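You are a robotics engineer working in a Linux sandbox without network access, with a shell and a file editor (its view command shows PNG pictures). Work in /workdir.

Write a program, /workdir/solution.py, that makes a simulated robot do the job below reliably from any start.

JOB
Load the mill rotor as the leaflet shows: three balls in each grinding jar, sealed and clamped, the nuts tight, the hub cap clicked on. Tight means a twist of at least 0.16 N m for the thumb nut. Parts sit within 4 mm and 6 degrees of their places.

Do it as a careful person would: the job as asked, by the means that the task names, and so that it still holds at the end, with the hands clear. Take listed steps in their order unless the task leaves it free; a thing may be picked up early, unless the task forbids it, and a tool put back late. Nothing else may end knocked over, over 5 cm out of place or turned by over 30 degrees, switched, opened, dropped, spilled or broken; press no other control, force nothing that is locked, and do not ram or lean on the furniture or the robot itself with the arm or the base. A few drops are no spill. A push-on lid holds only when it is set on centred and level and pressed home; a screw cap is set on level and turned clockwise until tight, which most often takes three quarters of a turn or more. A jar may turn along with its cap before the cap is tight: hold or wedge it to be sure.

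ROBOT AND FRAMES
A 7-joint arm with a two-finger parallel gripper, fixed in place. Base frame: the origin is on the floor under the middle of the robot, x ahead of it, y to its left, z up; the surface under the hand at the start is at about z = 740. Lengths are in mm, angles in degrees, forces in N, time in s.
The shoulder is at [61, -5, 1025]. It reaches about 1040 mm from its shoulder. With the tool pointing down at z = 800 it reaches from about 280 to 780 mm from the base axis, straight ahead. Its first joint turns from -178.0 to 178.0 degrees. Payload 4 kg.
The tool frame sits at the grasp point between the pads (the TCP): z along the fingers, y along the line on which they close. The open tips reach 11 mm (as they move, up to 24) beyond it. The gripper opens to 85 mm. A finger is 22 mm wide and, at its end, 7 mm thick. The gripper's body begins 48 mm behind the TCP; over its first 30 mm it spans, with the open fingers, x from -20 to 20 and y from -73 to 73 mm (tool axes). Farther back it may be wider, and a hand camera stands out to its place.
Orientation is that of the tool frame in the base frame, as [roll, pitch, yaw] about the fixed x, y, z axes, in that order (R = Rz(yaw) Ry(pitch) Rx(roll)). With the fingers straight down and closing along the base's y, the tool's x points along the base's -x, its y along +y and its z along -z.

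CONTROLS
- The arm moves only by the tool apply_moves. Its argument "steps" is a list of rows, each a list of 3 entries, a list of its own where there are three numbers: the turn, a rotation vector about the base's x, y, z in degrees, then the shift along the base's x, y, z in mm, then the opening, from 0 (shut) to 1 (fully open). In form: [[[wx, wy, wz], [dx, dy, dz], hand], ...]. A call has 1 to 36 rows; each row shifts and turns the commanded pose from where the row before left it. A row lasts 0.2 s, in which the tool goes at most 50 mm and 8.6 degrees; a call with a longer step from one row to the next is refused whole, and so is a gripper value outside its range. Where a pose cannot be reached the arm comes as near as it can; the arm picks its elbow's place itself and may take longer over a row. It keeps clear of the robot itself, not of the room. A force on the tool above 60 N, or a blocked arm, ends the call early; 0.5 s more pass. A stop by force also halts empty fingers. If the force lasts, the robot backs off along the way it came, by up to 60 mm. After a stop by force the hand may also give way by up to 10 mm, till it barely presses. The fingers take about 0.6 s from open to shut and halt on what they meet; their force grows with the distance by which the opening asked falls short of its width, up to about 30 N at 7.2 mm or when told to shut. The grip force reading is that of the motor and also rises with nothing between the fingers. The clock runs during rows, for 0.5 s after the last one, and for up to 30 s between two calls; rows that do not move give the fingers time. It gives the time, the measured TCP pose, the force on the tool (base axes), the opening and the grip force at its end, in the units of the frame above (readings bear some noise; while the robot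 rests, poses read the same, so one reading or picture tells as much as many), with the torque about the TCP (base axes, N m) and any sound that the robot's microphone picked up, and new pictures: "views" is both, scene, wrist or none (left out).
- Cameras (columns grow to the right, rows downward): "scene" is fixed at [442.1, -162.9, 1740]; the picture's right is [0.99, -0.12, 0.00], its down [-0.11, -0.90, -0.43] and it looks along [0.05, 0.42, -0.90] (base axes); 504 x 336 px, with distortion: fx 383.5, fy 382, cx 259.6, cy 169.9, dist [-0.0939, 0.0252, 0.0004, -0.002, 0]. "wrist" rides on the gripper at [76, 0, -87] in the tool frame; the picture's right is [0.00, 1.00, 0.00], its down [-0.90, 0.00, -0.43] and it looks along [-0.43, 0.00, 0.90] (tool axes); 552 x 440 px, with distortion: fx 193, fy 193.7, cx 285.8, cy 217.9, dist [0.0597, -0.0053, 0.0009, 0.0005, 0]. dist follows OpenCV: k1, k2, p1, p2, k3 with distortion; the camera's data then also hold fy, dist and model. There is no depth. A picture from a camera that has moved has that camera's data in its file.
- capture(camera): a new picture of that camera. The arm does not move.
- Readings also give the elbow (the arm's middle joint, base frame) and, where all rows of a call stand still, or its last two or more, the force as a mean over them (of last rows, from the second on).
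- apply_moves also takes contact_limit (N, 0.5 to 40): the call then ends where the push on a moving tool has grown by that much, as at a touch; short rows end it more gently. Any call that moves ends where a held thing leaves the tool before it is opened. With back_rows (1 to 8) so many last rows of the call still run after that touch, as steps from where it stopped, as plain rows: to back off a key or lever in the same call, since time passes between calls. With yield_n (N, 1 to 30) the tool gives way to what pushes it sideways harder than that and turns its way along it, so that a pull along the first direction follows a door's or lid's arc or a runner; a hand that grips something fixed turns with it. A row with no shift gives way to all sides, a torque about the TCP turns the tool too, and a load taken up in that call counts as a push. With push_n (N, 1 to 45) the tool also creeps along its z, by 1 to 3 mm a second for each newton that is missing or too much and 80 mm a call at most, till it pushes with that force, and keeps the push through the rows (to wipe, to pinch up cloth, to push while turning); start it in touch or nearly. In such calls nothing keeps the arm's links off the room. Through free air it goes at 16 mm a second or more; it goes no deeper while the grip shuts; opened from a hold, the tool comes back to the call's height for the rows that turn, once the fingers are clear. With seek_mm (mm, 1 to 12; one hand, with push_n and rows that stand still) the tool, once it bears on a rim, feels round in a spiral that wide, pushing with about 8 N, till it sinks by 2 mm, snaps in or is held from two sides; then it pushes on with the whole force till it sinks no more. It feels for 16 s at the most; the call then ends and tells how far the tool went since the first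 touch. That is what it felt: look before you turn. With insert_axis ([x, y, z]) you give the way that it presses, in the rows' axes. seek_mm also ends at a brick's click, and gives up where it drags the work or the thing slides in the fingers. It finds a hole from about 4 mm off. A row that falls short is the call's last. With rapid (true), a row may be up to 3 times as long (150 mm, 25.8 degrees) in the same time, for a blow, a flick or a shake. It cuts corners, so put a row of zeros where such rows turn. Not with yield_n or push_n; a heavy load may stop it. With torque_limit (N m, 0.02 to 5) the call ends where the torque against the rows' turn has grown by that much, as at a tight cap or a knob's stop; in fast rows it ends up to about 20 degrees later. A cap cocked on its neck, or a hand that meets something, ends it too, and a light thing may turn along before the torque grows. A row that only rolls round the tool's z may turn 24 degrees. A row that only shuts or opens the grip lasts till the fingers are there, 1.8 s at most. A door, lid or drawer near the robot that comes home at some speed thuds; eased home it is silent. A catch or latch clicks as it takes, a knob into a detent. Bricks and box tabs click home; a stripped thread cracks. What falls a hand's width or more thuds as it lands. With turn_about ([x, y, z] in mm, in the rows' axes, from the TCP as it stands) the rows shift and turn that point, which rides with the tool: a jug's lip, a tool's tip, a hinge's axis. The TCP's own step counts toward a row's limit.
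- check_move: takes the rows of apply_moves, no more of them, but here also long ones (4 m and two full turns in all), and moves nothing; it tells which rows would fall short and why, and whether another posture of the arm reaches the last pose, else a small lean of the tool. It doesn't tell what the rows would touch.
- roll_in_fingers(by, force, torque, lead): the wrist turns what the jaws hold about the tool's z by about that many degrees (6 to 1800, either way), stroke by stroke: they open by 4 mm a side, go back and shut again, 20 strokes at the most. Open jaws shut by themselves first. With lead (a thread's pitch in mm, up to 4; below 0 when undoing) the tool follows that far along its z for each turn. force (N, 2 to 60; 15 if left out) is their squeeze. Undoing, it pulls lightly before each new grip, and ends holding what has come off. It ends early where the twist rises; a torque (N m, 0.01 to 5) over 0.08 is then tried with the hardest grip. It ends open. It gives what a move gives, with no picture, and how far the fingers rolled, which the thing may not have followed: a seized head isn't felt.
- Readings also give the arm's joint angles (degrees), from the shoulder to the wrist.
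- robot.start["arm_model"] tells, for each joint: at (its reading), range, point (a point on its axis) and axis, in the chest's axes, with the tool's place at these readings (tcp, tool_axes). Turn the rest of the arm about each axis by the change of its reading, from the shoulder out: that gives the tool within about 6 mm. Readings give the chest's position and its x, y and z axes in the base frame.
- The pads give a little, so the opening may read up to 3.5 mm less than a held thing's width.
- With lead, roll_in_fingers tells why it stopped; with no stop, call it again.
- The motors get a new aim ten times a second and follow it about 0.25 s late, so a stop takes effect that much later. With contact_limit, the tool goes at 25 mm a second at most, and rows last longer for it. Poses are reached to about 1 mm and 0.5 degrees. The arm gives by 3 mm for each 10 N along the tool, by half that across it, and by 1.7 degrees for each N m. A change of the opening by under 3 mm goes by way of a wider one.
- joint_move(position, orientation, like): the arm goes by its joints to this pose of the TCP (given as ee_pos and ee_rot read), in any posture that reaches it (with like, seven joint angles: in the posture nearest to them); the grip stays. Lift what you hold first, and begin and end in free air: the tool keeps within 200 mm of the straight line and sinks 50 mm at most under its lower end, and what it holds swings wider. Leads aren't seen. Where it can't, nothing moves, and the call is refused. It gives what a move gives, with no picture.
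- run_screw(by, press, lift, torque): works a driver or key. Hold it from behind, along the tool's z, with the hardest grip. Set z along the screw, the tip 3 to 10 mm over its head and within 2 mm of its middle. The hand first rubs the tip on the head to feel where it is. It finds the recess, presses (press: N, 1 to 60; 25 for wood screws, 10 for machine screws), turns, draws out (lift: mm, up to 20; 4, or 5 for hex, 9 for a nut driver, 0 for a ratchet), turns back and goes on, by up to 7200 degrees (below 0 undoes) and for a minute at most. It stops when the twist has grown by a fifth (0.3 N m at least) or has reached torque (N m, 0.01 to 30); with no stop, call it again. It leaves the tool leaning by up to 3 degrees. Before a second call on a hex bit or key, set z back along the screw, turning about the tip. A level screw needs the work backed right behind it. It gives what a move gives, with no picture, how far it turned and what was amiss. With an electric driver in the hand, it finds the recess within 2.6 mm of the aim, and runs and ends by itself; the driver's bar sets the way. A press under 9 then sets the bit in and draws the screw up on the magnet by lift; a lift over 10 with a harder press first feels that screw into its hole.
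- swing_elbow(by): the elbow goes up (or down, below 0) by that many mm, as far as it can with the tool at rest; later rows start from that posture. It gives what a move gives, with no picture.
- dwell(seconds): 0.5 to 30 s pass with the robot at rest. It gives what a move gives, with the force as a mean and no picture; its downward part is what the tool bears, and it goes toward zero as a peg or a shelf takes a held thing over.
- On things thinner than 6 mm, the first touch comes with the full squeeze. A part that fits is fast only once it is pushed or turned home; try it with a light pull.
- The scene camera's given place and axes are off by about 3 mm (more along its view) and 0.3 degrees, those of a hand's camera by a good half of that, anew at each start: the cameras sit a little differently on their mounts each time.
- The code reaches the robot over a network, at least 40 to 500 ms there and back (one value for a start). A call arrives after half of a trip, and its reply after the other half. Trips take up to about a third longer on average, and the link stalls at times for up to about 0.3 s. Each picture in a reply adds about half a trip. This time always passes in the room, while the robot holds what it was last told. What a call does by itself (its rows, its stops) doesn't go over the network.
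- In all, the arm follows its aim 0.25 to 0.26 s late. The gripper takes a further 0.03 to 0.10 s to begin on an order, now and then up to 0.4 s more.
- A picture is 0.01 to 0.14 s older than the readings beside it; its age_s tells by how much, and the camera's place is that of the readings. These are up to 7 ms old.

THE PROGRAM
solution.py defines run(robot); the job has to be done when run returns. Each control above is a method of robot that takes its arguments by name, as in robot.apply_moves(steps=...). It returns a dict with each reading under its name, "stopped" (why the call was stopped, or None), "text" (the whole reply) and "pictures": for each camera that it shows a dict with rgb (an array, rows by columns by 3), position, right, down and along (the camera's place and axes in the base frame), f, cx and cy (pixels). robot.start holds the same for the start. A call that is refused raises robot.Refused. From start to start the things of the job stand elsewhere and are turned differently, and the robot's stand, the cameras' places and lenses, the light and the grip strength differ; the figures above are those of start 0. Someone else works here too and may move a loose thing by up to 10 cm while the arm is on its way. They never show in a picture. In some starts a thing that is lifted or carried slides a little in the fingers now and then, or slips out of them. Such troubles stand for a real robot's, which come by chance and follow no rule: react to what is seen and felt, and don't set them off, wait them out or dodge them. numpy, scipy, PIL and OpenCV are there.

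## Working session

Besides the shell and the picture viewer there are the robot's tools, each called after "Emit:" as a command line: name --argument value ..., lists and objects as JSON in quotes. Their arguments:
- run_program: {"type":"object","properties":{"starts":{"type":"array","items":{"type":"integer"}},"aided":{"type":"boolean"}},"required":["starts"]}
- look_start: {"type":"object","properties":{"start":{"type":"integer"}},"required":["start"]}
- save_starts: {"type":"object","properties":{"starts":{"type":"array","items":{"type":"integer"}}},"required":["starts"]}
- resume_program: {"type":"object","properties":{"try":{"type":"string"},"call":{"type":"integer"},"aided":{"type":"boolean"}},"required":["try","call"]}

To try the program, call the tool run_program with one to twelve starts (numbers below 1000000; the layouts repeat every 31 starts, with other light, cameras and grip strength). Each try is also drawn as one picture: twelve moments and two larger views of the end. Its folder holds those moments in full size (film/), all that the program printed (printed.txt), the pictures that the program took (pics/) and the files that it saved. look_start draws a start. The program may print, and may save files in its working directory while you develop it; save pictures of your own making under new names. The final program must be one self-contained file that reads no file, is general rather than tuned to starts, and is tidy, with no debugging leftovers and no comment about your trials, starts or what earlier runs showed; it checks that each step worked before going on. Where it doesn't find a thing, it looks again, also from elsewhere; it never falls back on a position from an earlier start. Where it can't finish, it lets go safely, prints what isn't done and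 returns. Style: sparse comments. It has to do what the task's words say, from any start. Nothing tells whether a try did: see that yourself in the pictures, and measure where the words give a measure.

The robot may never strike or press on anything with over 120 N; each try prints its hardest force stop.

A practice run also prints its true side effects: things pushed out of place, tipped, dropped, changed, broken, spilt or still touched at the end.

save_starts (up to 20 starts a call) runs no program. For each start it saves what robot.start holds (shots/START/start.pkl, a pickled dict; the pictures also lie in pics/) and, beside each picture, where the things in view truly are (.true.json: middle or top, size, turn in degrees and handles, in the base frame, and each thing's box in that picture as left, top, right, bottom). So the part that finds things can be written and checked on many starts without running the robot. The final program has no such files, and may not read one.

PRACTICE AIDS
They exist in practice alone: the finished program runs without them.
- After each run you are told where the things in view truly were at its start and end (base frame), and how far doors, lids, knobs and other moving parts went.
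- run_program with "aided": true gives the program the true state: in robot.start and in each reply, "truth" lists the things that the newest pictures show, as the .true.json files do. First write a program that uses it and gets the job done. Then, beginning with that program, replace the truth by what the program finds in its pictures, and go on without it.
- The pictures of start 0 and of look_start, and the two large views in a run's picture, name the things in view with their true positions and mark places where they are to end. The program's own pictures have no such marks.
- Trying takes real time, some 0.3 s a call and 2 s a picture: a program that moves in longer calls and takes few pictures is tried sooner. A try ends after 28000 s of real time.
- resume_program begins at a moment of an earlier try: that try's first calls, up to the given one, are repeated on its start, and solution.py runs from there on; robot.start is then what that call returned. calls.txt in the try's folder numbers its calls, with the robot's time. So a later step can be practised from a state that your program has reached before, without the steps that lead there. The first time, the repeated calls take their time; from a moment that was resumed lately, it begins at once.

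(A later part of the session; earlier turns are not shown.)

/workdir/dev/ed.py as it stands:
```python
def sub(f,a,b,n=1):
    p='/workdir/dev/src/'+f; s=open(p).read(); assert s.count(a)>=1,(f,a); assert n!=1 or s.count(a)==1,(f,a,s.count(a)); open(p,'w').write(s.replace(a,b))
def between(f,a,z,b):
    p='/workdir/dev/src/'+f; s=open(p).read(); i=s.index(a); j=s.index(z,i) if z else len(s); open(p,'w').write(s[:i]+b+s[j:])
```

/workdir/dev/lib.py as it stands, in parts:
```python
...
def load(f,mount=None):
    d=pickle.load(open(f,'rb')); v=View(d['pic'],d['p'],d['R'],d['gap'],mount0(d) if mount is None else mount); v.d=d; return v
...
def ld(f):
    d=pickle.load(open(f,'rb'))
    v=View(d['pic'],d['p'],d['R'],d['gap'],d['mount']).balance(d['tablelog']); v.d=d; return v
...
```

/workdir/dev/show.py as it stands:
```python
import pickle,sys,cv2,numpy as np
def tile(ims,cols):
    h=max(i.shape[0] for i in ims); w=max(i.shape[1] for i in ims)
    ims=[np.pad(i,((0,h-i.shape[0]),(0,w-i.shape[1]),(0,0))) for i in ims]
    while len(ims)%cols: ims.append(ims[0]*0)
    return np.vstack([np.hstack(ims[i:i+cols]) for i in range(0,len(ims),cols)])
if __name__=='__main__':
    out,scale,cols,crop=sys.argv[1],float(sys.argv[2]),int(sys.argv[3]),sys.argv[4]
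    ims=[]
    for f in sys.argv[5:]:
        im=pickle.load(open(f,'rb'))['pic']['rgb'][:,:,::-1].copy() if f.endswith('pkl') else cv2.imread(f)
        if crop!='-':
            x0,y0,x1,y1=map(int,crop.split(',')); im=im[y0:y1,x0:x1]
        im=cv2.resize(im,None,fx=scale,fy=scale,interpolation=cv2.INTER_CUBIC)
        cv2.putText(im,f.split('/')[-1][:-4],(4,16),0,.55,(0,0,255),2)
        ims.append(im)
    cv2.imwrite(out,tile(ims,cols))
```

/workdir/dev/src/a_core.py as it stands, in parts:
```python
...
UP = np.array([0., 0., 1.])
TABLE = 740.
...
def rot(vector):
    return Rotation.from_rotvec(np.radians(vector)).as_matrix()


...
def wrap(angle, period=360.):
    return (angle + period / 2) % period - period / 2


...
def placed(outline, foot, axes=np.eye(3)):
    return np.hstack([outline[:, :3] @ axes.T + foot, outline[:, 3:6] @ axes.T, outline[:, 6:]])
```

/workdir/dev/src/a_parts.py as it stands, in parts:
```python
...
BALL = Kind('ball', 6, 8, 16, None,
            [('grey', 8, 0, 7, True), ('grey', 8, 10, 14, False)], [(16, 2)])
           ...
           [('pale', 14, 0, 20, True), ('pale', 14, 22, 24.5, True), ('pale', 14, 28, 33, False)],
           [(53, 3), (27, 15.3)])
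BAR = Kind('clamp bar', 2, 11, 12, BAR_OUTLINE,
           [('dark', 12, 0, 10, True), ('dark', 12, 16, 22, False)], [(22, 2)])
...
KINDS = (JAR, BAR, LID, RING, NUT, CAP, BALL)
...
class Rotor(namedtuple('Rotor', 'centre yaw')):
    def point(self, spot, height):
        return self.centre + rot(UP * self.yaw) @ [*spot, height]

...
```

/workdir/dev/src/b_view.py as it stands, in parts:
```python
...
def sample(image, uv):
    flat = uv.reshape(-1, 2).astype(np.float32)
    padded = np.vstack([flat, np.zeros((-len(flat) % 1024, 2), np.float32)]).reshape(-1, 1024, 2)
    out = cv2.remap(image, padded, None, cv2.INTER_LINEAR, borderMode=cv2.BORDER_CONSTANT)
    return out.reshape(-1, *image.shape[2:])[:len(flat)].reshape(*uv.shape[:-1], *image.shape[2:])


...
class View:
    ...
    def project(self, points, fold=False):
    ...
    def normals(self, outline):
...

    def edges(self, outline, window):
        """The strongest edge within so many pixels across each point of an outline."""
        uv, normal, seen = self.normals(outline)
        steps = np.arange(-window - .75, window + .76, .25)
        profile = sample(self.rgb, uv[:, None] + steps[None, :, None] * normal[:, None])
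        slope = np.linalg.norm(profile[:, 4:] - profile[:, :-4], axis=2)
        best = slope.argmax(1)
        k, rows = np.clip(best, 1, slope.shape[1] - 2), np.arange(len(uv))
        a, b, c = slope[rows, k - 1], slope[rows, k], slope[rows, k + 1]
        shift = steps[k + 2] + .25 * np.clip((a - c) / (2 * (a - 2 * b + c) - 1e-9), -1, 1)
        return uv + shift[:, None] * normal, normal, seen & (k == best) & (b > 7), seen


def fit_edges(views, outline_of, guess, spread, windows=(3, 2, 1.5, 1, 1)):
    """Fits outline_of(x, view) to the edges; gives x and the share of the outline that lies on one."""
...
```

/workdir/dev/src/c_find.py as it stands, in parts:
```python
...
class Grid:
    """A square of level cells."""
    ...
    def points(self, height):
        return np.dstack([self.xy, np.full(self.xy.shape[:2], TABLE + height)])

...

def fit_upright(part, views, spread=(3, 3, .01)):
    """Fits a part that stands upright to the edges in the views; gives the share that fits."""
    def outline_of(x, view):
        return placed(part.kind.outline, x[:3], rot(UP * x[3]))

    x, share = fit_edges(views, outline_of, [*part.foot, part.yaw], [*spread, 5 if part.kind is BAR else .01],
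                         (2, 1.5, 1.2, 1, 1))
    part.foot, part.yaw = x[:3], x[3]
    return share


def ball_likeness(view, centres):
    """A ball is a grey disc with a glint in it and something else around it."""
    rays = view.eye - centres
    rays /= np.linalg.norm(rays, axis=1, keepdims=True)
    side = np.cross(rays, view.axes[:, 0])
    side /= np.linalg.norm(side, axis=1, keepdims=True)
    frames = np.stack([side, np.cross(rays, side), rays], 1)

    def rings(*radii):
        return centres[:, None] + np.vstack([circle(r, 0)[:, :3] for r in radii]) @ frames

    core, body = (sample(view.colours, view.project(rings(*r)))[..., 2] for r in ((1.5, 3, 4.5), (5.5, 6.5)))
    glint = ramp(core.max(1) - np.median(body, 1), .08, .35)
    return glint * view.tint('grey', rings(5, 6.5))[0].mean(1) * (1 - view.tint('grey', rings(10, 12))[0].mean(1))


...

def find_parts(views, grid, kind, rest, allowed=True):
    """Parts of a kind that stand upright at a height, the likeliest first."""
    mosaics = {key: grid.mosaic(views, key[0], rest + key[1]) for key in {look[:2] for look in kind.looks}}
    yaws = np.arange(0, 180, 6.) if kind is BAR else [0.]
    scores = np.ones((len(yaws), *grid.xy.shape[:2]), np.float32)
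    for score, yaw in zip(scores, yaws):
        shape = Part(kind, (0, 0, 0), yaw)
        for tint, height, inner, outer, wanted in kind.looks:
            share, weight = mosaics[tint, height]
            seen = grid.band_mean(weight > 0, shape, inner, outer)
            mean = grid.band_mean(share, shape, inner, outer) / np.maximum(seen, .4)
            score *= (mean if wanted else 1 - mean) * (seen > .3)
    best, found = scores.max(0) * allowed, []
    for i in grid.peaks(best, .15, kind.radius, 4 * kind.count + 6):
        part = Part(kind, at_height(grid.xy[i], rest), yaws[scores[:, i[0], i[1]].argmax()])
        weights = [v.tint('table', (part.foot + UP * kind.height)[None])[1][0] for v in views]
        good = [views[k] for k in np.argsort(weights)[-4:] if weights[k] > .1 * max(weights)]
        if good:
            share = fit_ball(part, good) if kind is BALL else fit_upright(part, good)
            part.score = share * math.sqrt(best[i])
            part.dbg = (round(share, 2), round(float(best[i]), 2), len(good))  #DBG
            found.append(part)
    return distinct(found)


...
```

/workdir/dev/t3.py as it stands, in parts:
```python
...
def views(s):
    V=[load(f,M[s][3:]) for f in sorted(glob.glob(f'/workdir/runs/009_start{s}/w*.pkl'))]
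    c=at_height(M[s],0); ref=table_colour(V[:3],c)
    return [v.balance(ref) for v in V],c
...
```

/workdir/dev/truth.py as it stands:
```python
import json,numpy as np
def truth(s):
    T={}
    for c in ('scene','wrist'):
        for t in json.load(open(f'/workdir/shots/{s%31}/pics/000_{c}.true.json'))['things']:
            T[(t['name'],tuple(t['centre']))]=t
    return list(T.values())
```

```bash
cd /workdir/runs; ls | tail -3; grep -v "^\[" 015_start3/log.txt | sed 's/np.float64//g; s/array//g' | cut -c1-200 | head -190
```

```text
014_start3
015_start3
015_start7
calibrate [522.21 312.29 134.35  75.9    1.31 -86.27 -19.8  -20.02  89.15] 0.93
calibrate [522.03 312.41 134.95  75.78   0.55 -86.22 -19.84 -19.87  88.59] 0.89
leaflet ((44.04509360802919), (150.0)) 
  jar 0.61[476. 498. 740.] 0.50[423. 587. 740.] 0.29[647. -90. 740.] 
  clamp bar 0.76[675. 227. 740.] 0.69[723. 155. 740.] 0.20[825.  -6. 740.] 
  lid 0.89[391. 416. 740.] 0.83[319. 461. 740.] 0.17[765.   2. 740.] 
  seal ring 0.62[305. 300. 756.] 0.60[249. 361. 756.] 0.10[291. 343. 756.] 
  thumb nut 0.96[466.  42. 740.] 0.96[811. 245. 740.] 0.95[516.  81. 740.] 0.93[572.  39. 740.] 0.28[ 746. -181.  740.] 
  hub cap 0.76[602. 111. 740.] 
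  ball 0.83[184. 333. 740.] 0.81[212. 300. 740.] 0.80[255. 260. 740.] 0.73[501. 153. 740.] 0.65[561. 145. 740.] 0.45[529. -49. 740.] 0.42[768.  20. 740.]
PLAN hub cap (0.0, 0.0) 0.5 False (24, 3, 14, 0, 0) 32 24
hover hub cap [602.11 111.22 740.  ] 0 [(([2.68, 1.39, 0.  ]), (5.553759390422137e-11), (0.31), ((0.31), 1.0, 1))]
held hub cap [ 1.02  0.   26.6 ] -0.0 [-2.72  0.07 -0.44 -0.65] 1.0 ('TRUE', ([-3.37, -1.5 ,  0.1 ]), [834.0, 852.0])
rotor [ 0.04 -0.24  0.02] 0.86
approach [-0.15 -0.42 12.66]
  heard snap call 22 61.3
insert hub cap True 0.7 [0.05 0.28 0.66]
verify hub cap [-0.22 -0.52  0.04] 0.0 0.93
PLAN jar (-58.0, 0.0) 1.4 False (52, 18, 14, 0, 0) 30 8
hover jar [475.57 498.02 740.  ] 0 [(([-0.53, -0.4 ,  0.  ]), (-1.942979925328863e-08), (0.89), ((0.93), 0.91, 1))]
held jar [ 0.54  0.   39.3 ] 0.1 [ 0.36  0.24 -0.4   0.06] 0.75 ('TRUE', ([0.79, 0.21, 0.3 ]), [866.0, 921.0])
rotor [-0.2   0.03 -0.02] 0.89
guide [-0.18  0.06] 1.0
approach [ 0.08  0.67 16.8 ]
insert jar True 0.0 [0.08 0.47 0.  ]
verify jar [0.01 0.21 0.09] -0.0 0.91
PLAN jar (58.0, 0.0) 1.4 False (52, 18, 14, 0, 0) 68 80
hover jar [423.04 586.53 740.  ] 0 [(([-0.15,  0.  ,  0.  ]), (-3.372030156413972e-08), (0.92), ((0.95), 0.94, 1))]
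held jar [-0.4  0.  39.4] 0.0 [ 0.28  0.16 -0.12 -0.22] 0.9 ('TRUE', ([-0.27, -0.08, -0.6 ]), [864.0, 920.0])
rotor [-0.04 -0.07  0.04] 0.7
guide [-0.01 -0.09] 1.0
approach [ 0.39  0.15 22.2 ]
insert jar True 0.5 [ 0.89 -0.15  0.5 ]
verify jar [ 1.13 -0.48  0.15] -0.0 0.86
PLAN ball (-58.0, 0.0) 0.5 False (16, 2, 14, 0, 0) 53 48
hover ball [255.28 260.41 740.  ] 0 [(([ 0.12, -1.31,  0.  ]), 0.0, np.float32(0.89), (np.float32(0.95), 0.89, 1))]
rotor [-0.03 -0.23 -0.03] 0.57
guide [0.11 0.17] 0.79
approach [-0.09 -0.65 11.6 ]
PLAN ball (-58.0, 0.0) 0.1 False (16, 2, 14, 0, 0) 46 48
hover ball [561.19 145.47 740.  ] 0 [(([-0.79, -1.12,  0.  ]), 0.0, np.float32(0.85), (np.float32(0.93), 0.82, 1))]
rotor [ 0.2  -0.1   0.12] 0.58
guide [0.32 0.19] 0.82
approach [-1.    0.62 12.2 ]
PLAN ball (-58.0, 0.0) 1.1 False (16, 2, 14, 0, 0) 83 68
hover ball [212.28 300.05 740.  ] 0 [(([ 1.55, -1.12,  0.  ]), 0.0, np.float32(0.78), (np.float32(0.85), 0.85, 1))]
rotor [-0.04  0.08 -0.04] 0.57
guide [0.02 0.32] 0.69
approach [ 0.09 -0.3  13.5 ]
PLAN ball (58.0, 0.0) 0.0 False (16, 2, 14, 0, 0) 30 30
hover ball [183.8  332.78 740.  ] 0 [(([-0.62, -1.33,  0.  ]), 0.0, np.float32(0.82), (np.float32(0.88), 0.87, 1))]
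rotor [-0.15  0.01  0.05] 0.63
guide [ 0.79 -0.5 ] 0.79
approach [ 0.79  0.72 13.  ]
PLAN ball (58.0, 0.0) 0.7 False (16, 2, 14, 0, 0) -1 20
hover ball [500.67 152.99 740.  ] 0 [(([-1.69,  0.22,  0.  ]), 0.0, np.float32(0.79), (np.float32(0.88), 0.82, 1))]
rotor [-0.27 -0.01 -0.05] 0.63
guide [ 0.72 -0.35] 0.87
approach [ 1.39 -0.66 13.3 ]
PLAN ball (58.0, 0.0) 0.1 False (16, 2, 14, 0, 0) 24 20
hover ball [529.03 -48.93 740.  ] 0 [(([-1.97, -0.21,  0.  ]), 0.0, np.float32(0.41), (np.float32(0.57), 0.53, 1))]
rotor [-0.02 -0.11 -0.03] 0.62
guide [ 0.93 -0.53] 0.93
approach [ 0.65 -0.13 13.8 ]
PLAN seal ring (-58.0, 0.0) 0.0 False (54, -1.7, 14, 0, 0) 41 38
hover seal ring [304.78 300.45 756.  ] 0 [(([ 0.09,  0.07, -0.  ]), (3.920679182989277e-08), (0.9), ((0.9), 0.99, 1))]
held seal ring [-0.45 -0.   19.5 ] 0.1 [-1.83  0.19  1.37  0.57] 0.75 ('TRUE', ([-0.4, -0.1,  0.2]), [868.0, 873.0])
rotor [ 0.02 -0.23 -0.01] 0.57
guide [0.14 0.32] 0.93
approach [-0.03  0.36 20.91]
insert seal ring True -1.7 [-0.63 -0.24 -1.69]
verify seal ring [-0.05  0.45 -1.01] 0.0 0.63
PLAN seal ring (58.0, 0.0) 0.1 False (54, -1.7, 14, 0, 0) 42 40
hover seal ring [249.13 360.6  756.  ] 0 [(([ 0.02, -0.17, -0.  ]), (2.7098818227159276e-08), (0.92), ((0.92), 0.99, 1))]
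held seal ring [-0.04  0.   19.4 ] 0.1 [-0.86  0.15  1.44  0.65] 0.84 ('TRUE', ([-0.02,  0.18,  0.1 ]), [866.0, 871.0])
rotor [0.13 0.1  0.08] 0.54
guide [ 1.01 -0.46] 0.94
approach [ 0.46 -0.2  16.05]
insert seal ring True -1.2 [ 0.16 -0.1  -1.25]
verify seal ring [ 1.95 -0.56 -1.39] 0.0 0.63
PLAN lid (-58.0, 0.0) 0.3 False (53, 3, 14, 0, 0) 21 18
hover lid [390.66 415.63 740.  ] 0 [(([-0.28, -0.24,  0.  ]), (-1.1633867915053383e-08), (0.97), ((1.0), 0.94, 1))]
TROUBLE the lid has slipped out
calibrate [522.01 312.58 134.96  76.14   0.12 -86.12 -19.95 -19.86  88.59] 0.56
calibrate [522.02 312.53 134.94  75.99   0.15 -86.11 -19.91 -19.83  88.57] 0.55
leaflet ((45.08067321887735), (150.0)) 
  jar 0.29[648. -90. 740.] 
  clamp bar 0.82[675. 227. 740.] 0.77[723. 156. 740.] 0.19[826.  -6. 740.] 
  lid 0.85[319. 461. 740.] 0.15[240. 359. 748.] 0.12[806.  62. 740.] 
  seal ring  
  thumb nut 0.98[811. 244. 740.] 0.97[467.  41. 740.] 0.96[516.  81. 740.] 0.92[572.  39. 740.] 0.27[ 746. -182.  740.] 
  hub cap  
  ball 0.42[776. -21. 740.]
PLAN lid (-58.0, 0.0) 0.1 False (53, 3, 14, 0, 0) 31 28
hover lid [318.73 461.19 740.  ] 0 [(([-0.29,  0.03,  0.  ]), (-1.0078376611450984e-08), (0.92), ((0.99), 0.87, 1))]
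held lid [-0.12 -0.   23.4 ] 0.0 [ 2.43 -0.12 -2.54 -0.32] 0.7 ('TRUE', ([0.42, 0.17, 0.4 ]), [866.0, 889.0])
rotor [-0.36 -0.19  0.  ] 0.5
guide [-0.18  0.42] 0.97
approach [-0.38 -0.05  9.93]
insert lid True -1.5 [ 0.32  0.85 -1.47]
verify lid [0.7  1.62 0.85] -0.0 0.42
TROUBLE no loose lid is to be seen
calibrate [521.98 312.41 134.92  76.01   0.23 -86.22 -19.97 -19.85  88.65] 0.58
calibrate [521.96 312.43 134.96  75.79   0.38 -86.2  -19.88 -19.84  88.6 ] 0.56
leaflet ((45.067957318415914), (150.0)) 
  jar 0.28[759.  21. 740.] 
  clamp bar 0.78[675. 227. 740.] 0.76[723. 156. 740.] 0.21[825.  -7. 740.] 
  lid 0.21[764.   5. 740.] 0.13[239. 359. 748.] 
  seal ring  
  thumb nut 0.98[811. 245. 740.] 0.97[516.  81. 740.] 0.97[466.  42. 740.] 0.95[572.  39. 740.] 0.32[ 791. -137.  740.] 
  hub cap  
  ball 0.44[769.  21. 740.]
PLAN lid (58.0, 0.0) 1.6 False (53, 3, 14, 0, 0) 0 10
hover lid [764.13   5.12 740.  ] 0 []
TROUBLE the lid is no longer in its place
calibrate [522.08 312.38 134.94  75.78   0.22 -86.14 -19.89 -19.81  88.59] 0.56
calibrate [522.07 312.37 134.94  75.51   0.34 -86.17 -19.81 -19.77  88.62] 0.56
leaflet ((45.05966790534815), (150.0)) 
  jar 0.29[647. -89. 740.] 
  clamp bar 0.81[675. 227. 740.] 0.75[723. 156. 740.] 0.20[825.  -7. 740.] 
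  lid 0.18[241. 359. 748.] 0.18[767.   5. 740.] 
  seal ring  
  thumb nut 0.95[811. 245. 740.] 0.94[572.  39. 740.] 0.93[516.  81. 740.] 0.88[466.  41. 740.] 0.22[ 746. -181.  740.] 
  hub cap  
  ball 0.41[769.  20. 740.]
TROUBLE no loose lid is to be seen
```

```bash
cd /workdir/runs; ls -l --time-style=full-iso 015_start3/001* 015_start7/001* 015_start3/calls.log 015_start7/calls.log | cut -c30-; grep -B3 -A3 "slipped" 015_start3/log.txt | cut -c1-150; awk '$1>=128 && $1<=139' 015_start3/calls.log | cut -c1-200; grep -v "^\[" 015_start7/log.txt | sed 's/np.float64//g; s/array//g' | grep -v "^rotor\|^hover ball\|^  \|PLAN ball" | cut -c1-170 | head -90 | awk '!/^guide/ || NR>40'
```

```text
65 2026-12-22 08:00:56.911393818 +0000 015_start3/001_survey.pkl
36 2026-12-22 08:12:12.586920189 +0000 015_start3/calls.log
65 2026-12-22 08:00:58.248964375 +0000 015_start7/001_survey.pkl
98 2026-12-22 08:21:50.705652211 +0000 015_start7/calls.log
[40 hover t=273 call 143]
hover lid [390.66 415.63 740.  ] 0 [(array([-0.28, -0.24,  0.  ]), np.float64(-1.1633867915053383e-08), np.float64(0.97), (np.float64(1.0), 0.94, 1))]
[41 over t=283 call 148]
TROUBLE the lid has slipped out
calibrate [522.01 312.58 134.96  76.14   0.12 -86.12 -19.95 -19.86  88.59] 0.56
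calibrate [522.02 312.53 134.94  75.99   0.15 -86.11 -19.91 -19.83  88.57] 0.55
leaflet (np.float64(45.08067321887735), np.float64(150.0)) 
128 250.5 14  [247.8 359.4 815. ] [-180.0, 0.0, 42.2] F [-0.6, -0.4, -0.6] [0.02, 0.0, 0.01] g 68.1 0.1 el 1374 j7 2.3  
129 251.7 2  [248.5 358.3 792.9] [-180.0, 0.0, 42.3] F [-1.0, 0.5, -0.8] [0.01, 0.02, 0.0] g 68.1 0.0 el 1364 j7 3.9  
130 252.6 1  [248.6 361.6 789.2] [180.0, -0.1, 42.2] F [-0.6, 0.0, 0.1] [-0.02, -0.03, 0.04] g 68.1 0.0 el 1362 j7 3.9  
131 253.5 1  [248.9 360.5 785. ] [180.0, 0.0, 42.2] F [-0.8, 0.0, 0.4] [0.02, -0.03, 0.01] g 68.1 0.1 el 1358 j7 4.3  
132 254.8 3 {'contact_limit': 6} [248.9 360.4 775.4] [180.0, 0.0, 42.3] F [0.5, -0.1, -0.1] [-0.01, -0.02, 0.03] g 68.1 0.1 el 1352 j7 4.9  
133 256.4 1  [249.1 360.5 775.4] [180.0, -0.1, 42.3] F [-0.2, -0.1, -1.0] [0.01, 0.02, -0.02] g 53.9 19.8 el 1352 j7 4.9  
134 257.5 2  [249.6 361.2 789.1] [180.0, -0.1, 42.3] F [0.2, -0.1, -0.1] [0.03, 0.01, 0.01] g 53.9 19.9 el 1361 j7 3.8  
135 260.4 11  [438.  316.8 885.8] [180.0, -0.2, 39.7] F [0.2, 0.2, -0.5] [0.0, -0.03, 0.02] g 53.9 19.8 el 1366 j7 17.4  
136 262.1 4  [481.8 352.9 852.4] [-180.0, -0.4, 40.2] F [-0.2, 0.6, 0.2] [-0.01, 0.0, -0.01] g 53.9 19.8 el 1323 j7 17.2  
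137 263.0 1  [481.8 354.3 850. ] [179.8, -1.1, 39.7] F [0.4, -0.9, -0.2] [-0.02, 0.0, 0.01] g 53.9 19.8 el 1323 j7 16.8  
138 263.9 1  [483.2 353.6 846.7] [-179.7, -0.8, 40.1] F [-0.5, 0.5, 0.3] [-0.01, 0.02, 0.02] g 53.9 19.3 el 1323 j7 17.7  
139 264.8 1  [483.  353.2 844.9] [-179.8, -0.8, 40.2] F [-0.4, 0.4, 0.0] [-0.04, 0.01, -0.01] g 53.9 19.7 el 1317 j7 19.0  
calibrate [653.39 248.72 135.6   73.51  -1.41 -87.58 -20.08 -19.74  88.28] 0.91
calibrate [653.46 248.64 135.31  73.44  -0.85 -87.72 -20.   -19.83  88.59] 0.87
leaflet ((45.74119387605951), (152.0)) 
PLAN hub cap (0.0, 0.0) 1.0 False (24, 3, 14, 0, 0) -12 -7
hover hub cap [413.8  189.29 740.  ] 0 [(([ 7.01, -0.68, -0.  ]), (-3.370690123235281e-10), (0.28), ((0.31), 0.82, 1))]
held hub cap [ 1.35 -0.   27.4 ] -0.0 [-2.    0.04 -0.96 -0.4 ] 0.16 ('TRUE', ([-6.99,  1.38,  0.8 ]), [815.0, 834.0])
approach [-0.22  0.28  9.5 ]
insert hub cap True 8.7 [0.88 0.98 8.7 ]
TROUBLE stopped in row 2: it sank and bears again, or is held from two sides; the commanded pose is now the measured one
calibrate [653.43 248.68 135.33  73.99  -1.   -87.64 -20.08 -19.89  88.56] 0.91
calibrate [653.47 248.77 135.35  73.65  -0.82 -87.53 -20.   -19.87  88.55] 0.85
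leaflet ((45.736196649118085), (152.0)) 
PLAN hub cap (0.0, 0.0) 1.0 False (24, 3, 14, 0, 0) -12 -7
hover hub cap [414.28 190.16 740.  ] 0 [(([ 7.66, -2.03, -0.  ]), (1.1385350524880627e-09), (0.37), ((0.41), 0.8, 1))]
held hub cap [-0.08 -0.   27.4 ] -0.2 [-1.18 -0.01 -0.66 -0.21] 0.16 ('TRUE', ([-7.24,  0.41, -2.6 ]), [810.0, 828.0])
approach [ 0.36  0.05 12.6 ]
insert hub cap True 12.0 [ 0.46  0.25 12.  ]
seek 11.5 [-1.24 -3.25 11.5 ] time_s: 173.1
ee_pos: [652.4, 245.5, 818.9]
ee_rot: [-179.7, -0.2, -8.3]
ft_force: [1.6, -2.2, 7.9]
mean force: [-0.26, -0.39, 7.76]
ft_torque: [-0.02, -0.06, -0.02]
finger_gap: 23.6
gripper_force: 34.7
joint angles: [25.3, 56.8, 7.4, 57.2, -7.0, 66.1, -26.8]
elbow: [380.9, 148.2, 1254.2]
joints allow a turn about the tool's z of: [170.0, -230.0]
the tool went since the first touch: [-1.7, -3.5, -
held hub cap [-0.08 -0.   27.4 ] -0.2 [ 0.24 -0.   -0.5  -0.02] 0.16 ('TRUE', ([-7.21,  1.12, -3.11]), [804.0, 822.0])
approach [ 0.66  0.85 11.6 ]
insert hub cap True 4.2 [ 0.96 -0.35  4.2 ]
seek 3.3 [ 3.86 -0.35  3.3 ] time_s: 202.3
ee_pos: [657.5, 248.4, 810.7]
ee_rot: [178.0, 3.0, -6.7]
ft_force: [2.6, 5.1, 7.6]
mean force: [0.07, 1.01, 8.15]
ft_torque: [0.14, 0.03, -0.06]
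finger_gap: 23.6
gripper_force: 34.7
joint angles: [25.1, 61.5, 7.0, 48.2, -6.0, 74.2, -26.3]
elbow: [397.2, 152.0, 1224.6]
joints allow a turn about the tool's z of: [160.0, -220.0]
the tool went since the first touch: [2.9, 0.6, -0.8]
ches
held hub cap [-0.08 -0.   27.4 ] -0.2 [ 1.18 -0.    0.78  0.24] 0.26 ('TRUE', ([-7.52,  1.49,  0.68]), [801.0, 833.0])
approach [-0.34 -0.25  4.5 ]
insert hub cap True 4.6 [-0.54 -0.05  4.6 ]
TROUBLE stopped in row 2: it sank and bears again, or is held from two sides; the commanded pose is now the measured one
calibrate [653.46 248.69 135.12  74.13  -0.58 -87.42 -20.1  -19.98  88.78] 0.89
calibrate [653.46 248.75 135.37  73.55  -0.76 -87.64 -19.99 -19.85  88.58] 0.86
leaflet ((44.73595092513274), (152.0)) 
PLAN hub cap (0.0, 0.0) 1.3 False (24, 3, 14, 0, 0) 77 73
hover hub cap [423.5  188.44 740.  ] 0 [(([0.41, 0.12, 0.  ]), (-3.2205033275159125e-09), (0.9), ((0.9), 1.0, 1))]
held hub cap [-0.44 -0.   25.8 ] 0.1 [-0.73  0.01 -0.06  0.02] 0.89 ('TRUE', ([ 0.  , -0.05,  0.7 ]), [835.0, 854.0])
approach [0.43 0.58 9.9 ]
insert hub cap True 0.1 [0.23 0.08 0.1 ]
verify hub cap [ 0.22 -0.73 -0.68] 0.0 0.83
PLAN jar (-58.0, 0.0) 1.1 False (52, 18, 14, 0, 0) 73 78
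hover jar [568.96 477.2  740.  ] 0 [(([ 0.19, -0.05, -0.  ]), (9.818882108818057e-09), (0.74), ((0.75), 0.99, 1))]
held jar [ 0.7  0.  38.4] -0.1 [ 0.56  0.27 -0.5  -0.17] 0.83 ('TRUE', ([-0.39,  0.59, -0.4 ]), [865.0, 920.0])
guide [ 0.47 -0.26] 0.97
approach [-0.37  0.38 16.3 ]
insert jar True 0.2 [0.53 0.18 0.2 ]
verify jar [ 1.07 -0.18 -0.39] 0.0 0.7
PLAN jar (58.0, 0.0) 1.0 False (52, 18, 14, 0, 0) 79 78
hover jar [547.79 396.43 740.  ] 0 [(([ 0.09, -0.3 , -0.  ]), (1.0173327714489441e-08), (0.73), ((0.73), 0.99, 1))]
held jar [ 0.23  0.   39.3 ] -0.2 [ 0.14  0.13 -0.68 -0.13] 0.84 ('TRUE', ([-0.64,  0.53, -0.4 ]), [867.0, 922.0])
guide [ 0.4 -0.1] 1.0
approach [-0.77 -0.61 16.1 ]
insert jar True 0.0 [ 0.23 -0.51  0.  ]
verify jar [ 0.82 -1.07 -0.17] 0.0 0.69
guide [ 1.08 -0.01] 0.64
approach [-0.89 -0.05 12.3 ]
guide [ 1.02 -0.02] 0.65
approach [-1.49  0.01 12.7 ]
guide [ 0.78 -0.11] 0.73
approach [ 0.84 -0.15 14.  ]
guide [ 0.88 -0.48] 0.63
approach [ 0.49 -0.99 13.3 ]
guide [ 0.76 -0.64] 0.6
approach [-0.14  0.32 11.7 ]
guide [ 0.76 -0.68] 0.61
approach [-0.04  0.22 13.4 ]
PLAN seal ring (-58.0, 0.0) 0.1 False (54, -1.7, 14, 0, 0) 24 28
hover seal ring [384.42 318.06 756.  ] 0 [(([-0.02,  0.01, -0.  ]), (2.4761927283195553e-08), (0.82), ((0.82), 0.99, 1))]
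held seal ring [ 0.47 -0.   19.9 ] -0.2 [-1.1   0.08  1.47  0.54] 0.67 ('TRUE', ([-0.64,  0.07, -0.4 ]), [868.0, 873.0])
guide [0.88 0.07] 0.9
approach [ 0.05 -0.3  22.22]
insert seal ring True -1.5 [-0.15 -0.4  -1.48]
```

View /workdir/runs/015_start3/film.png

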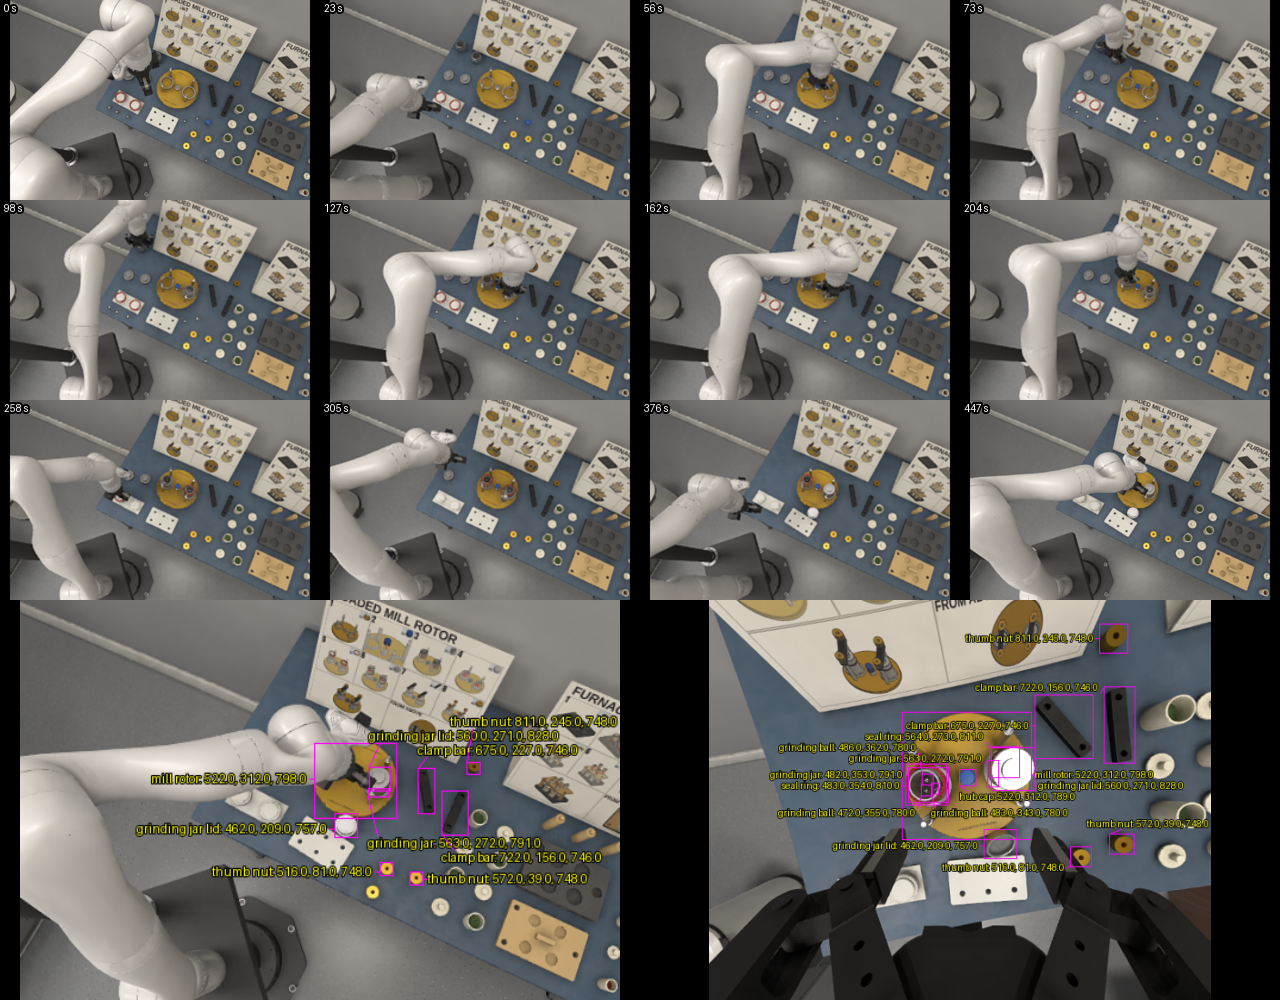

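```bash
cd /workdir/runs; awk '$1>=143 && $1<=149' 015_start3/calls.log | cut -c1-170; grep -v "^\[" 015_start7/log.txt | sed 's/np.float64//g; s/array//g' | sed -n '/PLAN lid/,$p' | grep "^PLAN\|^hover\|^held\|^guide\|^appr\|^insert\|^verify\|^seek\|^TROU\|^rotor\|heard" | cut -c1-150 | head -44; cd ../dev; ls ../runs/015_start7/*over* | tail -7; python3 - <<'E'
from lib import *
fs=['015_start3/041_over','015_start3/053_over','015_start3/054_done','015_start3/040_hover','015_start3/011_hover','015_start7/011_hover']+[f[len('/workdir/runs/'):-4] for f in sorted(glob.glob('/workdir/runs/015_start7/*over.pkl'))[-3:-1]]
ims=[]
for f in fs:
    im=pickle.load(open(f'/workdir/runs/{f}.pkl','rb'))['pic']['rgb'][100:340,165:405,::-1]; ims.append(cv2.resize(im,None,fx=1.7,fy=1.7,interpolation=cv2.INTER_CUBIC))
cv2.imwrite('/workdir/v/a.png',tile(ims,4)); print(fs)
E
```

```text
143 273.4 8  [390.3 417.  815.9] [179.9, -0.1, 21.5] F [0.1, -0.3, 0.0] [0.0, 0.01, -0.02] g 66.7 0.1 el 1306 j7 -7.6  
144 274.7 2  [390.1 415.2 793.2] [179.9, -0.1, 21.5] F [0.0, -0.2, 0.5] [-0.02, -0.03, 0.0] g 66.7 0.1 el 1300 j7 -6.6  
145 276.8 7 {'contact_limit': 6} [389.8 416.6 762.7] [179.9, -0.1, 21.5] F [-0.5, 0.3, 0.0] [0.03, 0.05, -0.03] g 66.7 0.0 el 1287 j7 -5.8  
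146 278.4 1  [389.8 416.5 763. ] [179.9, -0.1, 21.5] F [0.8, 0.0, -0.1] [0.0, 0.02, 0.04] g 52.0 19.9 el 1287 j7 -5.7  
147 279.6 2  [390.7 415.7 778.3] [179.9, -0.1, 21.5] F [0.3, -0.2, -0.5] [0.0, 0.01, 0.01] g 41.2 0.0 el 1292 j7 -6.4  
148 282.9 13  [514.3 253.4 893.8] [179.7, -0.6, 18.3] F [0.8, -0.1, 7.1] [-0.14, -0.17, 0.03] g 28.0 19.8 el 1347 j7 9.3  
149 285.0 1  [514.3 253.4 893.8] [179.6, -0.7, 18.3] F [0.4, 0.2, -1.3] [-0.02, 0.01, -0.02] g 36.4 0.1 el 1347 j7 9.2  
PLAN lid (-58.0, 0.0) 0.0 False (53, 3, 14, 0, 0) 28 28
hover lid [435.12 415.58 740.  ] 0 [(([-0.15, -0.51,  0.  ]), (-4.135015060701219e-08), (0.82), ((0.99), 0.69, 1))]
held lid [-0.89  0.   24.1 ] 0.2 [-1.06  0.24  1.46  1.2 ] 0.56 ('TRUE', ([ 0.46,  0.03, -0.9 ]), [866.0, 889.0])
rotor [-0.01  0.06  0.2 ] 0.5
guide [0.81 0.2 ] 0.73
approach [-0.01  0.28 13.6 ]
insert lid True -0.7 [ 0.19  0.58 -0.7 ]
verify lid [ 1.77  1.   -0.43] -0.0 0.94
PLAN lid (58.0, 0.0) 0.1 False (53, 3, 14, 0, 0) 25 28
hover lid [512.33 313.31 740.  ] 0 [(([-0.12, -0.01,  0.  ]), (-5.016752216120614e-08), (0.85), ((0.91), 0.86, 1))]
held lid [ 0.76  0.   22.7 ] -0.2 [ 1.6   0.01 -1.5   0.68] 0.71 ('TRUE', ([ 0.08, -0.13,  0.4 ]), [864.0, 887.0])
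rotor [ 0.26 -0.46  0.12] 0.44
guide [ 0.97 -0.9 ] 0.78
approach [ 0.8   0.58 11.92]
insert lid True 1.4 [0.3  0.18 1.42]
verify lid [ 0.52 -0.92  0.17] -0.0 0.95
PLAN clamp bar (-58.0, 0.0) 7.6 False (22, 2, 14, 40, 0) 81 45
hover clamp bar [810.75 156.43 740.  ] 171 [(([-1.39, -7.59, -0.  ]), (170.26158045901732), (0.43), ((0.44), 0.97, 1))]
held clamp bar [-9.88 -0.   28.33] 40.3 [-0.57  0.01 -0.06  0.69] 0.42 ('TRUE', ([ 5.47,  5.28, -0.1 ]), [883.0, 895.0])
rotor [0.27 0.05 0.07] 0.47
approach [ 0.15 -0.22 27.8 ]
insert clamp bar True 21.1 [ 0.15 -0.42 21.1 ]
seek 20.3 [ 2.95 -3.22 20.3 ] time_s: 625.4
held clamp bar [-9.88 -0.   28.33] 40.3 [-0.93  0.09  0.53  0.62] 0.47 ('TRUE', ([5.28, 5.41, 0.35]), [877.0, 892.0])
rotor [0.14 0.08 0.12] 0.53
approach [-0.05  0.48 20.6 ]
insert clamp bar True 20.6 [-0.45  0.28 20.6 ]
seek 20.1 [ 2.35 -2.22 20.1 ] time_s: 652.7
held clamp bar [-9.88 -0.   28.33] 40.3 [-0.8   0.11  0.35  0.45] 0.45 ('TRUE', ([4.84, 5.52, 0.27]), [877.0, 892.0])
rotor [0.49 0.13 0.15] 0.51
approach [-0.35 -0.22 22.  ]
insert clamp bar True 20.1 [ 0.15 -0.02 20.1 ]
seek 19.9 [ 2.15 -1.82 19.9 ] time_s: 678.8
TROUBLE the clamp bar does not go into its place
PLAN clamp bar (-58.0, 0.0) 7.6 False (22, 2, 14, 40, 0) 81 45
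hover clamp bar [808.97 153.76 740.  ] 171 [(([-0.51, -4.04, -0.  ]), (170.99775435105886), (0.38), ((0.39), 0.95, 1))]
held clamp bar [-9.49  0.   29.13] 40.1 [-1.3   0.07  0.86  0.94] 0.48 ('TRUE', ([3.3 , 2.51, 0.51]), [883.0, 896.0])
rotor [ 0.28 -0.26  0.06] 0.52
approach [ 0.12  0.22 30.7 ]
insert clamp bar True 19.8 [-1.08  0.72 19.8 ]
TROUBLE stopped in row 2: it sank and bears again, or is held from two sides; the commanded pose is now the measured one
../runs/015_start7/070_over.pkl
../runs/015_start7/072_hover.pkl
../runs/015_start7/073_over.pkl
../runs/015_start7/074_over.pkl
../runs/015_start7/075_over.pkl
../runs/015_start7/086_hover.pkl
../runs/015_start7/087_over.pkl
['015_start3/041_over', '015_start3/053_over', '015_start3/054_done', '015_start3/040_hover', '015_start3/011_hover', '015_start7/011_hover', '015_start7/075_over', '015_start7/086_hover']
```

View /workdir/v/a.png

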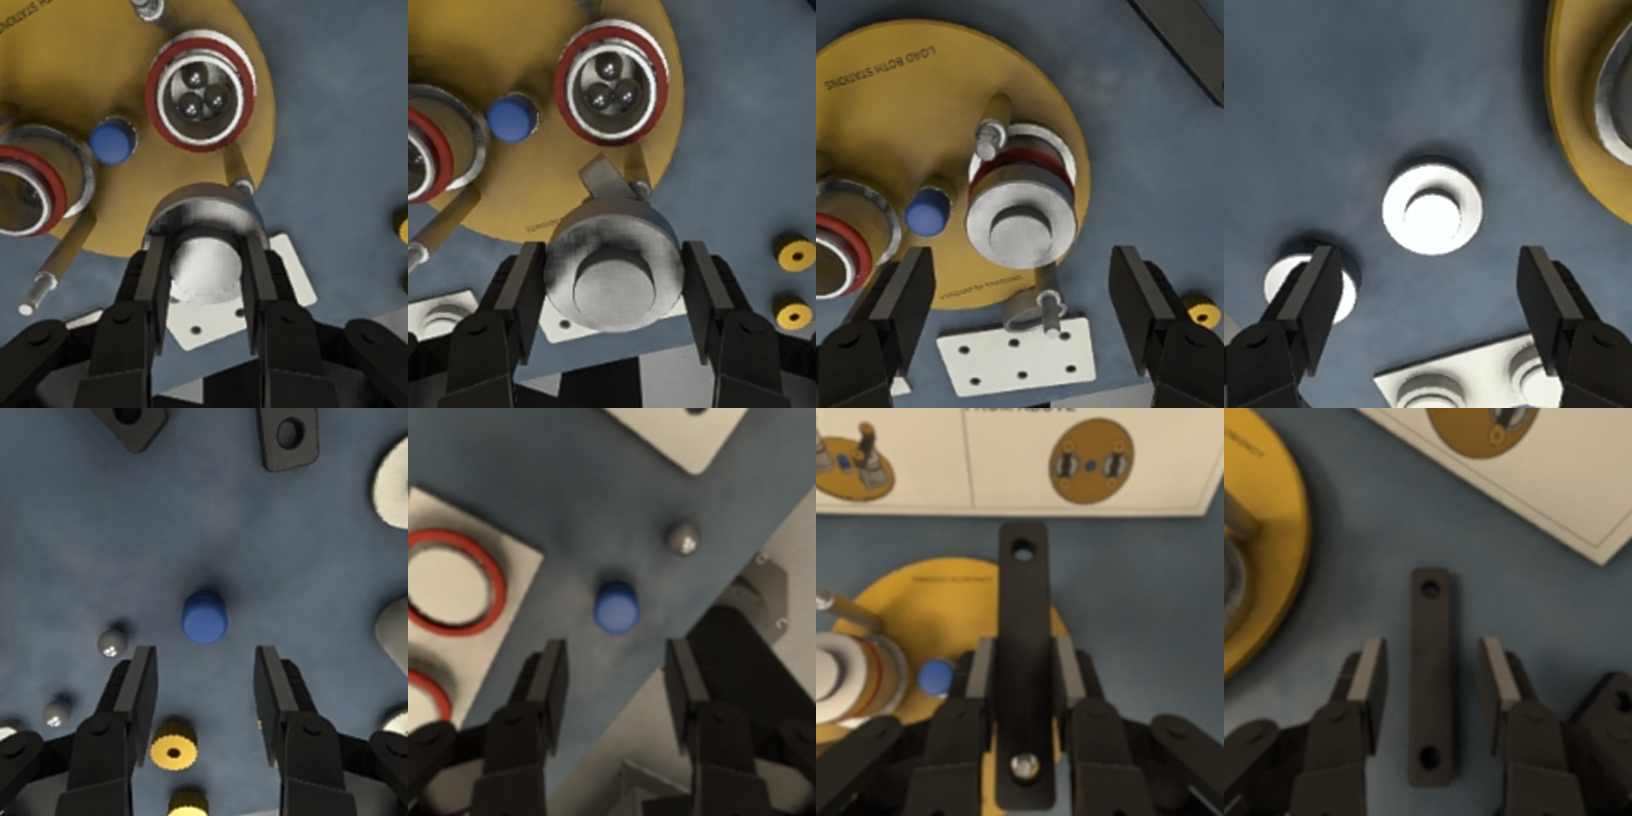

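```bash
cd /workdir/dev; python3 - <<'E'
from ed import *
sub('b_view.py',"""    def edges(self, outline, window):""","""    def edge_strength(self, outlines):
        \"\"\"For each of several outlines, how well edges run along it.\"\"\"
        uv, normal, seen = self.normals(outlines)
        across, along = (np.linalg.norm(sample(self.rgb, uv + .6 * d) - sample(self.rgb, uv - .6 * d), axis=-1)
                         for d in (normal, normal[..., ::-1] * [1, -1]))
        return (seen * np.maximum(across - along, 0) / (across + 10)).sum(-1) / np.maximum(seen.sum(-1), 12)

    def edges(self, outline, window):""")
between('c_find.py',"def fit_upright","def ball_likeness",'''def best_shift(views, outline, shifts):
    """The shift that lays an outline best on the edges in the views."""
    outlines = outline + np.pad(shifts, ((0, 0), (0, 4)))[:, None]
    return shifts[np.sum([v.edge_strength(outlines) for v in views], 0).argmax()]


def fit_upright(part, views, reach=0, spread=(3, 3, .01)):
    """Fits a part that stands upright to the edges in the views; gives the share that fits."""
    def outline_of(x, view):
        return placed(part.kind.outline, x[:3], rot(UP * x[3]))

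    x = np.array([*part.foot, part.yaw])
    for windows in ((3, 2), (1.5, 1.2, 1, 1)) if part.kind is BAR else ((2, 1.5, 1.2, 1, 1),):
        if reach:
            x[:3] += best_shift(views, outline_of(x, None), Grid((0, 0), reach, .8).points(-TABLE).reshape(-1, 3))
        x, share = fit_edges(views, outline_of, x, [*spread, 5 if part.kind is BAR else .01], windows)
    part.foot, part.yaw = x[:3], x[3]
    return share


''')
sub('c_find.py',"def find_parts(views, grid, kind, rest, allowed=True):","def find_parts(views, grid, kind, rest, allowed=True, reach=0):")
sub('c_find.py',"else fit_upright(part, good)","else fit_upright(part, good, reach)")
sub('a_parts.py',"[(53, 3), (27, 15.3)]","[(27.5, 15.2)]")
E
cat > t6.py <<'E'
from lib import *
import time
K={k.name:k for k in KINDS}
for run in sys.argv[1:]:
  for f in sorted(glob.glob(f'/workdir/runs/{run}/*_hover.pkl')):
    v=ld(f); p=v.d['part']; k=K[p['kind']]
    if k is BALL: continue
    g=Grid(p['foot'],90,1.5); t=time.time()
    F=find_parts([v],g,k,p['foot'][2]-TABLE,np.linalg.norm(g.xy-p['foot'][:2],axis=-1)<12,9.6)
    print(f[14:-10],k.name,[((q.foot-p['foot'])[:2],round(wrap(q.yaw-p['yaw'],180),1),round(float(q.score),2),float(q.dbg[0])) for q in F[:1]],'%.1f'%(time.time()-t))
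E
python3 t6.py 015_start3 015_start7 | sed 's/np.float64//g; s/array//g'
```

```text
015_start3/011 hub cap [(([0.5 , 0.05]), (-0.0), 0.75, 0.75)] 0.0
015_start3/014 jar [(([-0.53, -0.4 ]), (0.0), 0.89, 0.93)] 0.0
015_start3/017 jar [(([-0.15,  0.  ]), (0.0), 0.92, 0.95)] 0.0
015_start3/034 seal ring [(([0.09, 0.07]), (-0.0), 0.9, 0.9)] 0.0
015_start3/037 seal ring [(([ 0.02, -0.17]), (-0.0), 0.92, 0.92)] 0.0
015_start3/040 lid [(([-0.28, -0.24]), (0.0), 0.97, 1.0)] 0.0
015_start3/052 lid [(([-0.31,  0.02]), (-0.0), 0.92, 0.99)] 0.0
015_start3/065 lid [] 0.0
015_start7/011 hub cap [(([-0.35,  0.34]), (-0.0), 0.63, 0.69)] 0.0
015_start7/023 hub cap [(([0.19, 0.21]), (-0.0), 0.59, 0.66)] 0.0
015_start7/037 hub cap [(([0.44, 0.11]), (-0.0), 0.9, 0.9)] 0.0
015_start7/040 jar [(([ 0.19, -0.05]), (0.0), 0.74, 0.75)] 0.0
015_start7/043 jar [(([ 0.09, -0.3 ]), (-0.0), 0.73, 0.73)] 0.0
015_start7/060 seal ring [(([-0.02,  0.01]), (-0.0), 0.82, 0.82)] 0.0
015_start7/063 seal ring [(([0.01, 0.03]), (-0.0), 0.84, 0.84)] 0.0
015_start7/066 lid [(([-0.14, -0.52]), (-0.0), 0.8, 0.96)] 0.0
015_start7/069 lid [(([-0.12, -0.02]), (0.0), 0.86, 0.92)] 0.0
015_start7/072 clamp bar [(([-0.31, -0.37]), (-0.5), 0.8, 0.81)] 0.3
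015_start7/086 clamp bar [(([0.01, 0.02]), (-0.2), 0.69, 0.71)] 0.3
```

```bash
cd /workdir/dev; cat > t7.py <<'E'
from lib import *
def crop(v,seat,r=26,size=200):
    R=Rotor(*v.d['rotor']); c=R.point(seat[1],0); g=Grid(c,r,2*r/size); return np.clip(sample(v.picture['rgb'].astype(np.float32),v.project(g.points(35))),0,255).astype(np.uint8)[:,:,::-1]
if __name__=='__main__':
  ims=[]
  for run in sys.argv[1:]:
    for f in sorted(glob.glob(f'/workdir/runs/{run}/*_balls.pkl')+glob.glob(f'/workdir/runs/{run}/*_over.pkl')):
        v=ld(f)
        if v.d['seat'][0]=='ball': ims.append(crop(v,v.d['seat']))
  cv2.imwrite('/workdir/v/a.png',tile(ims,8))
E
python3 t7.py 015_start3 015_start7
```

```text
(no output)
```

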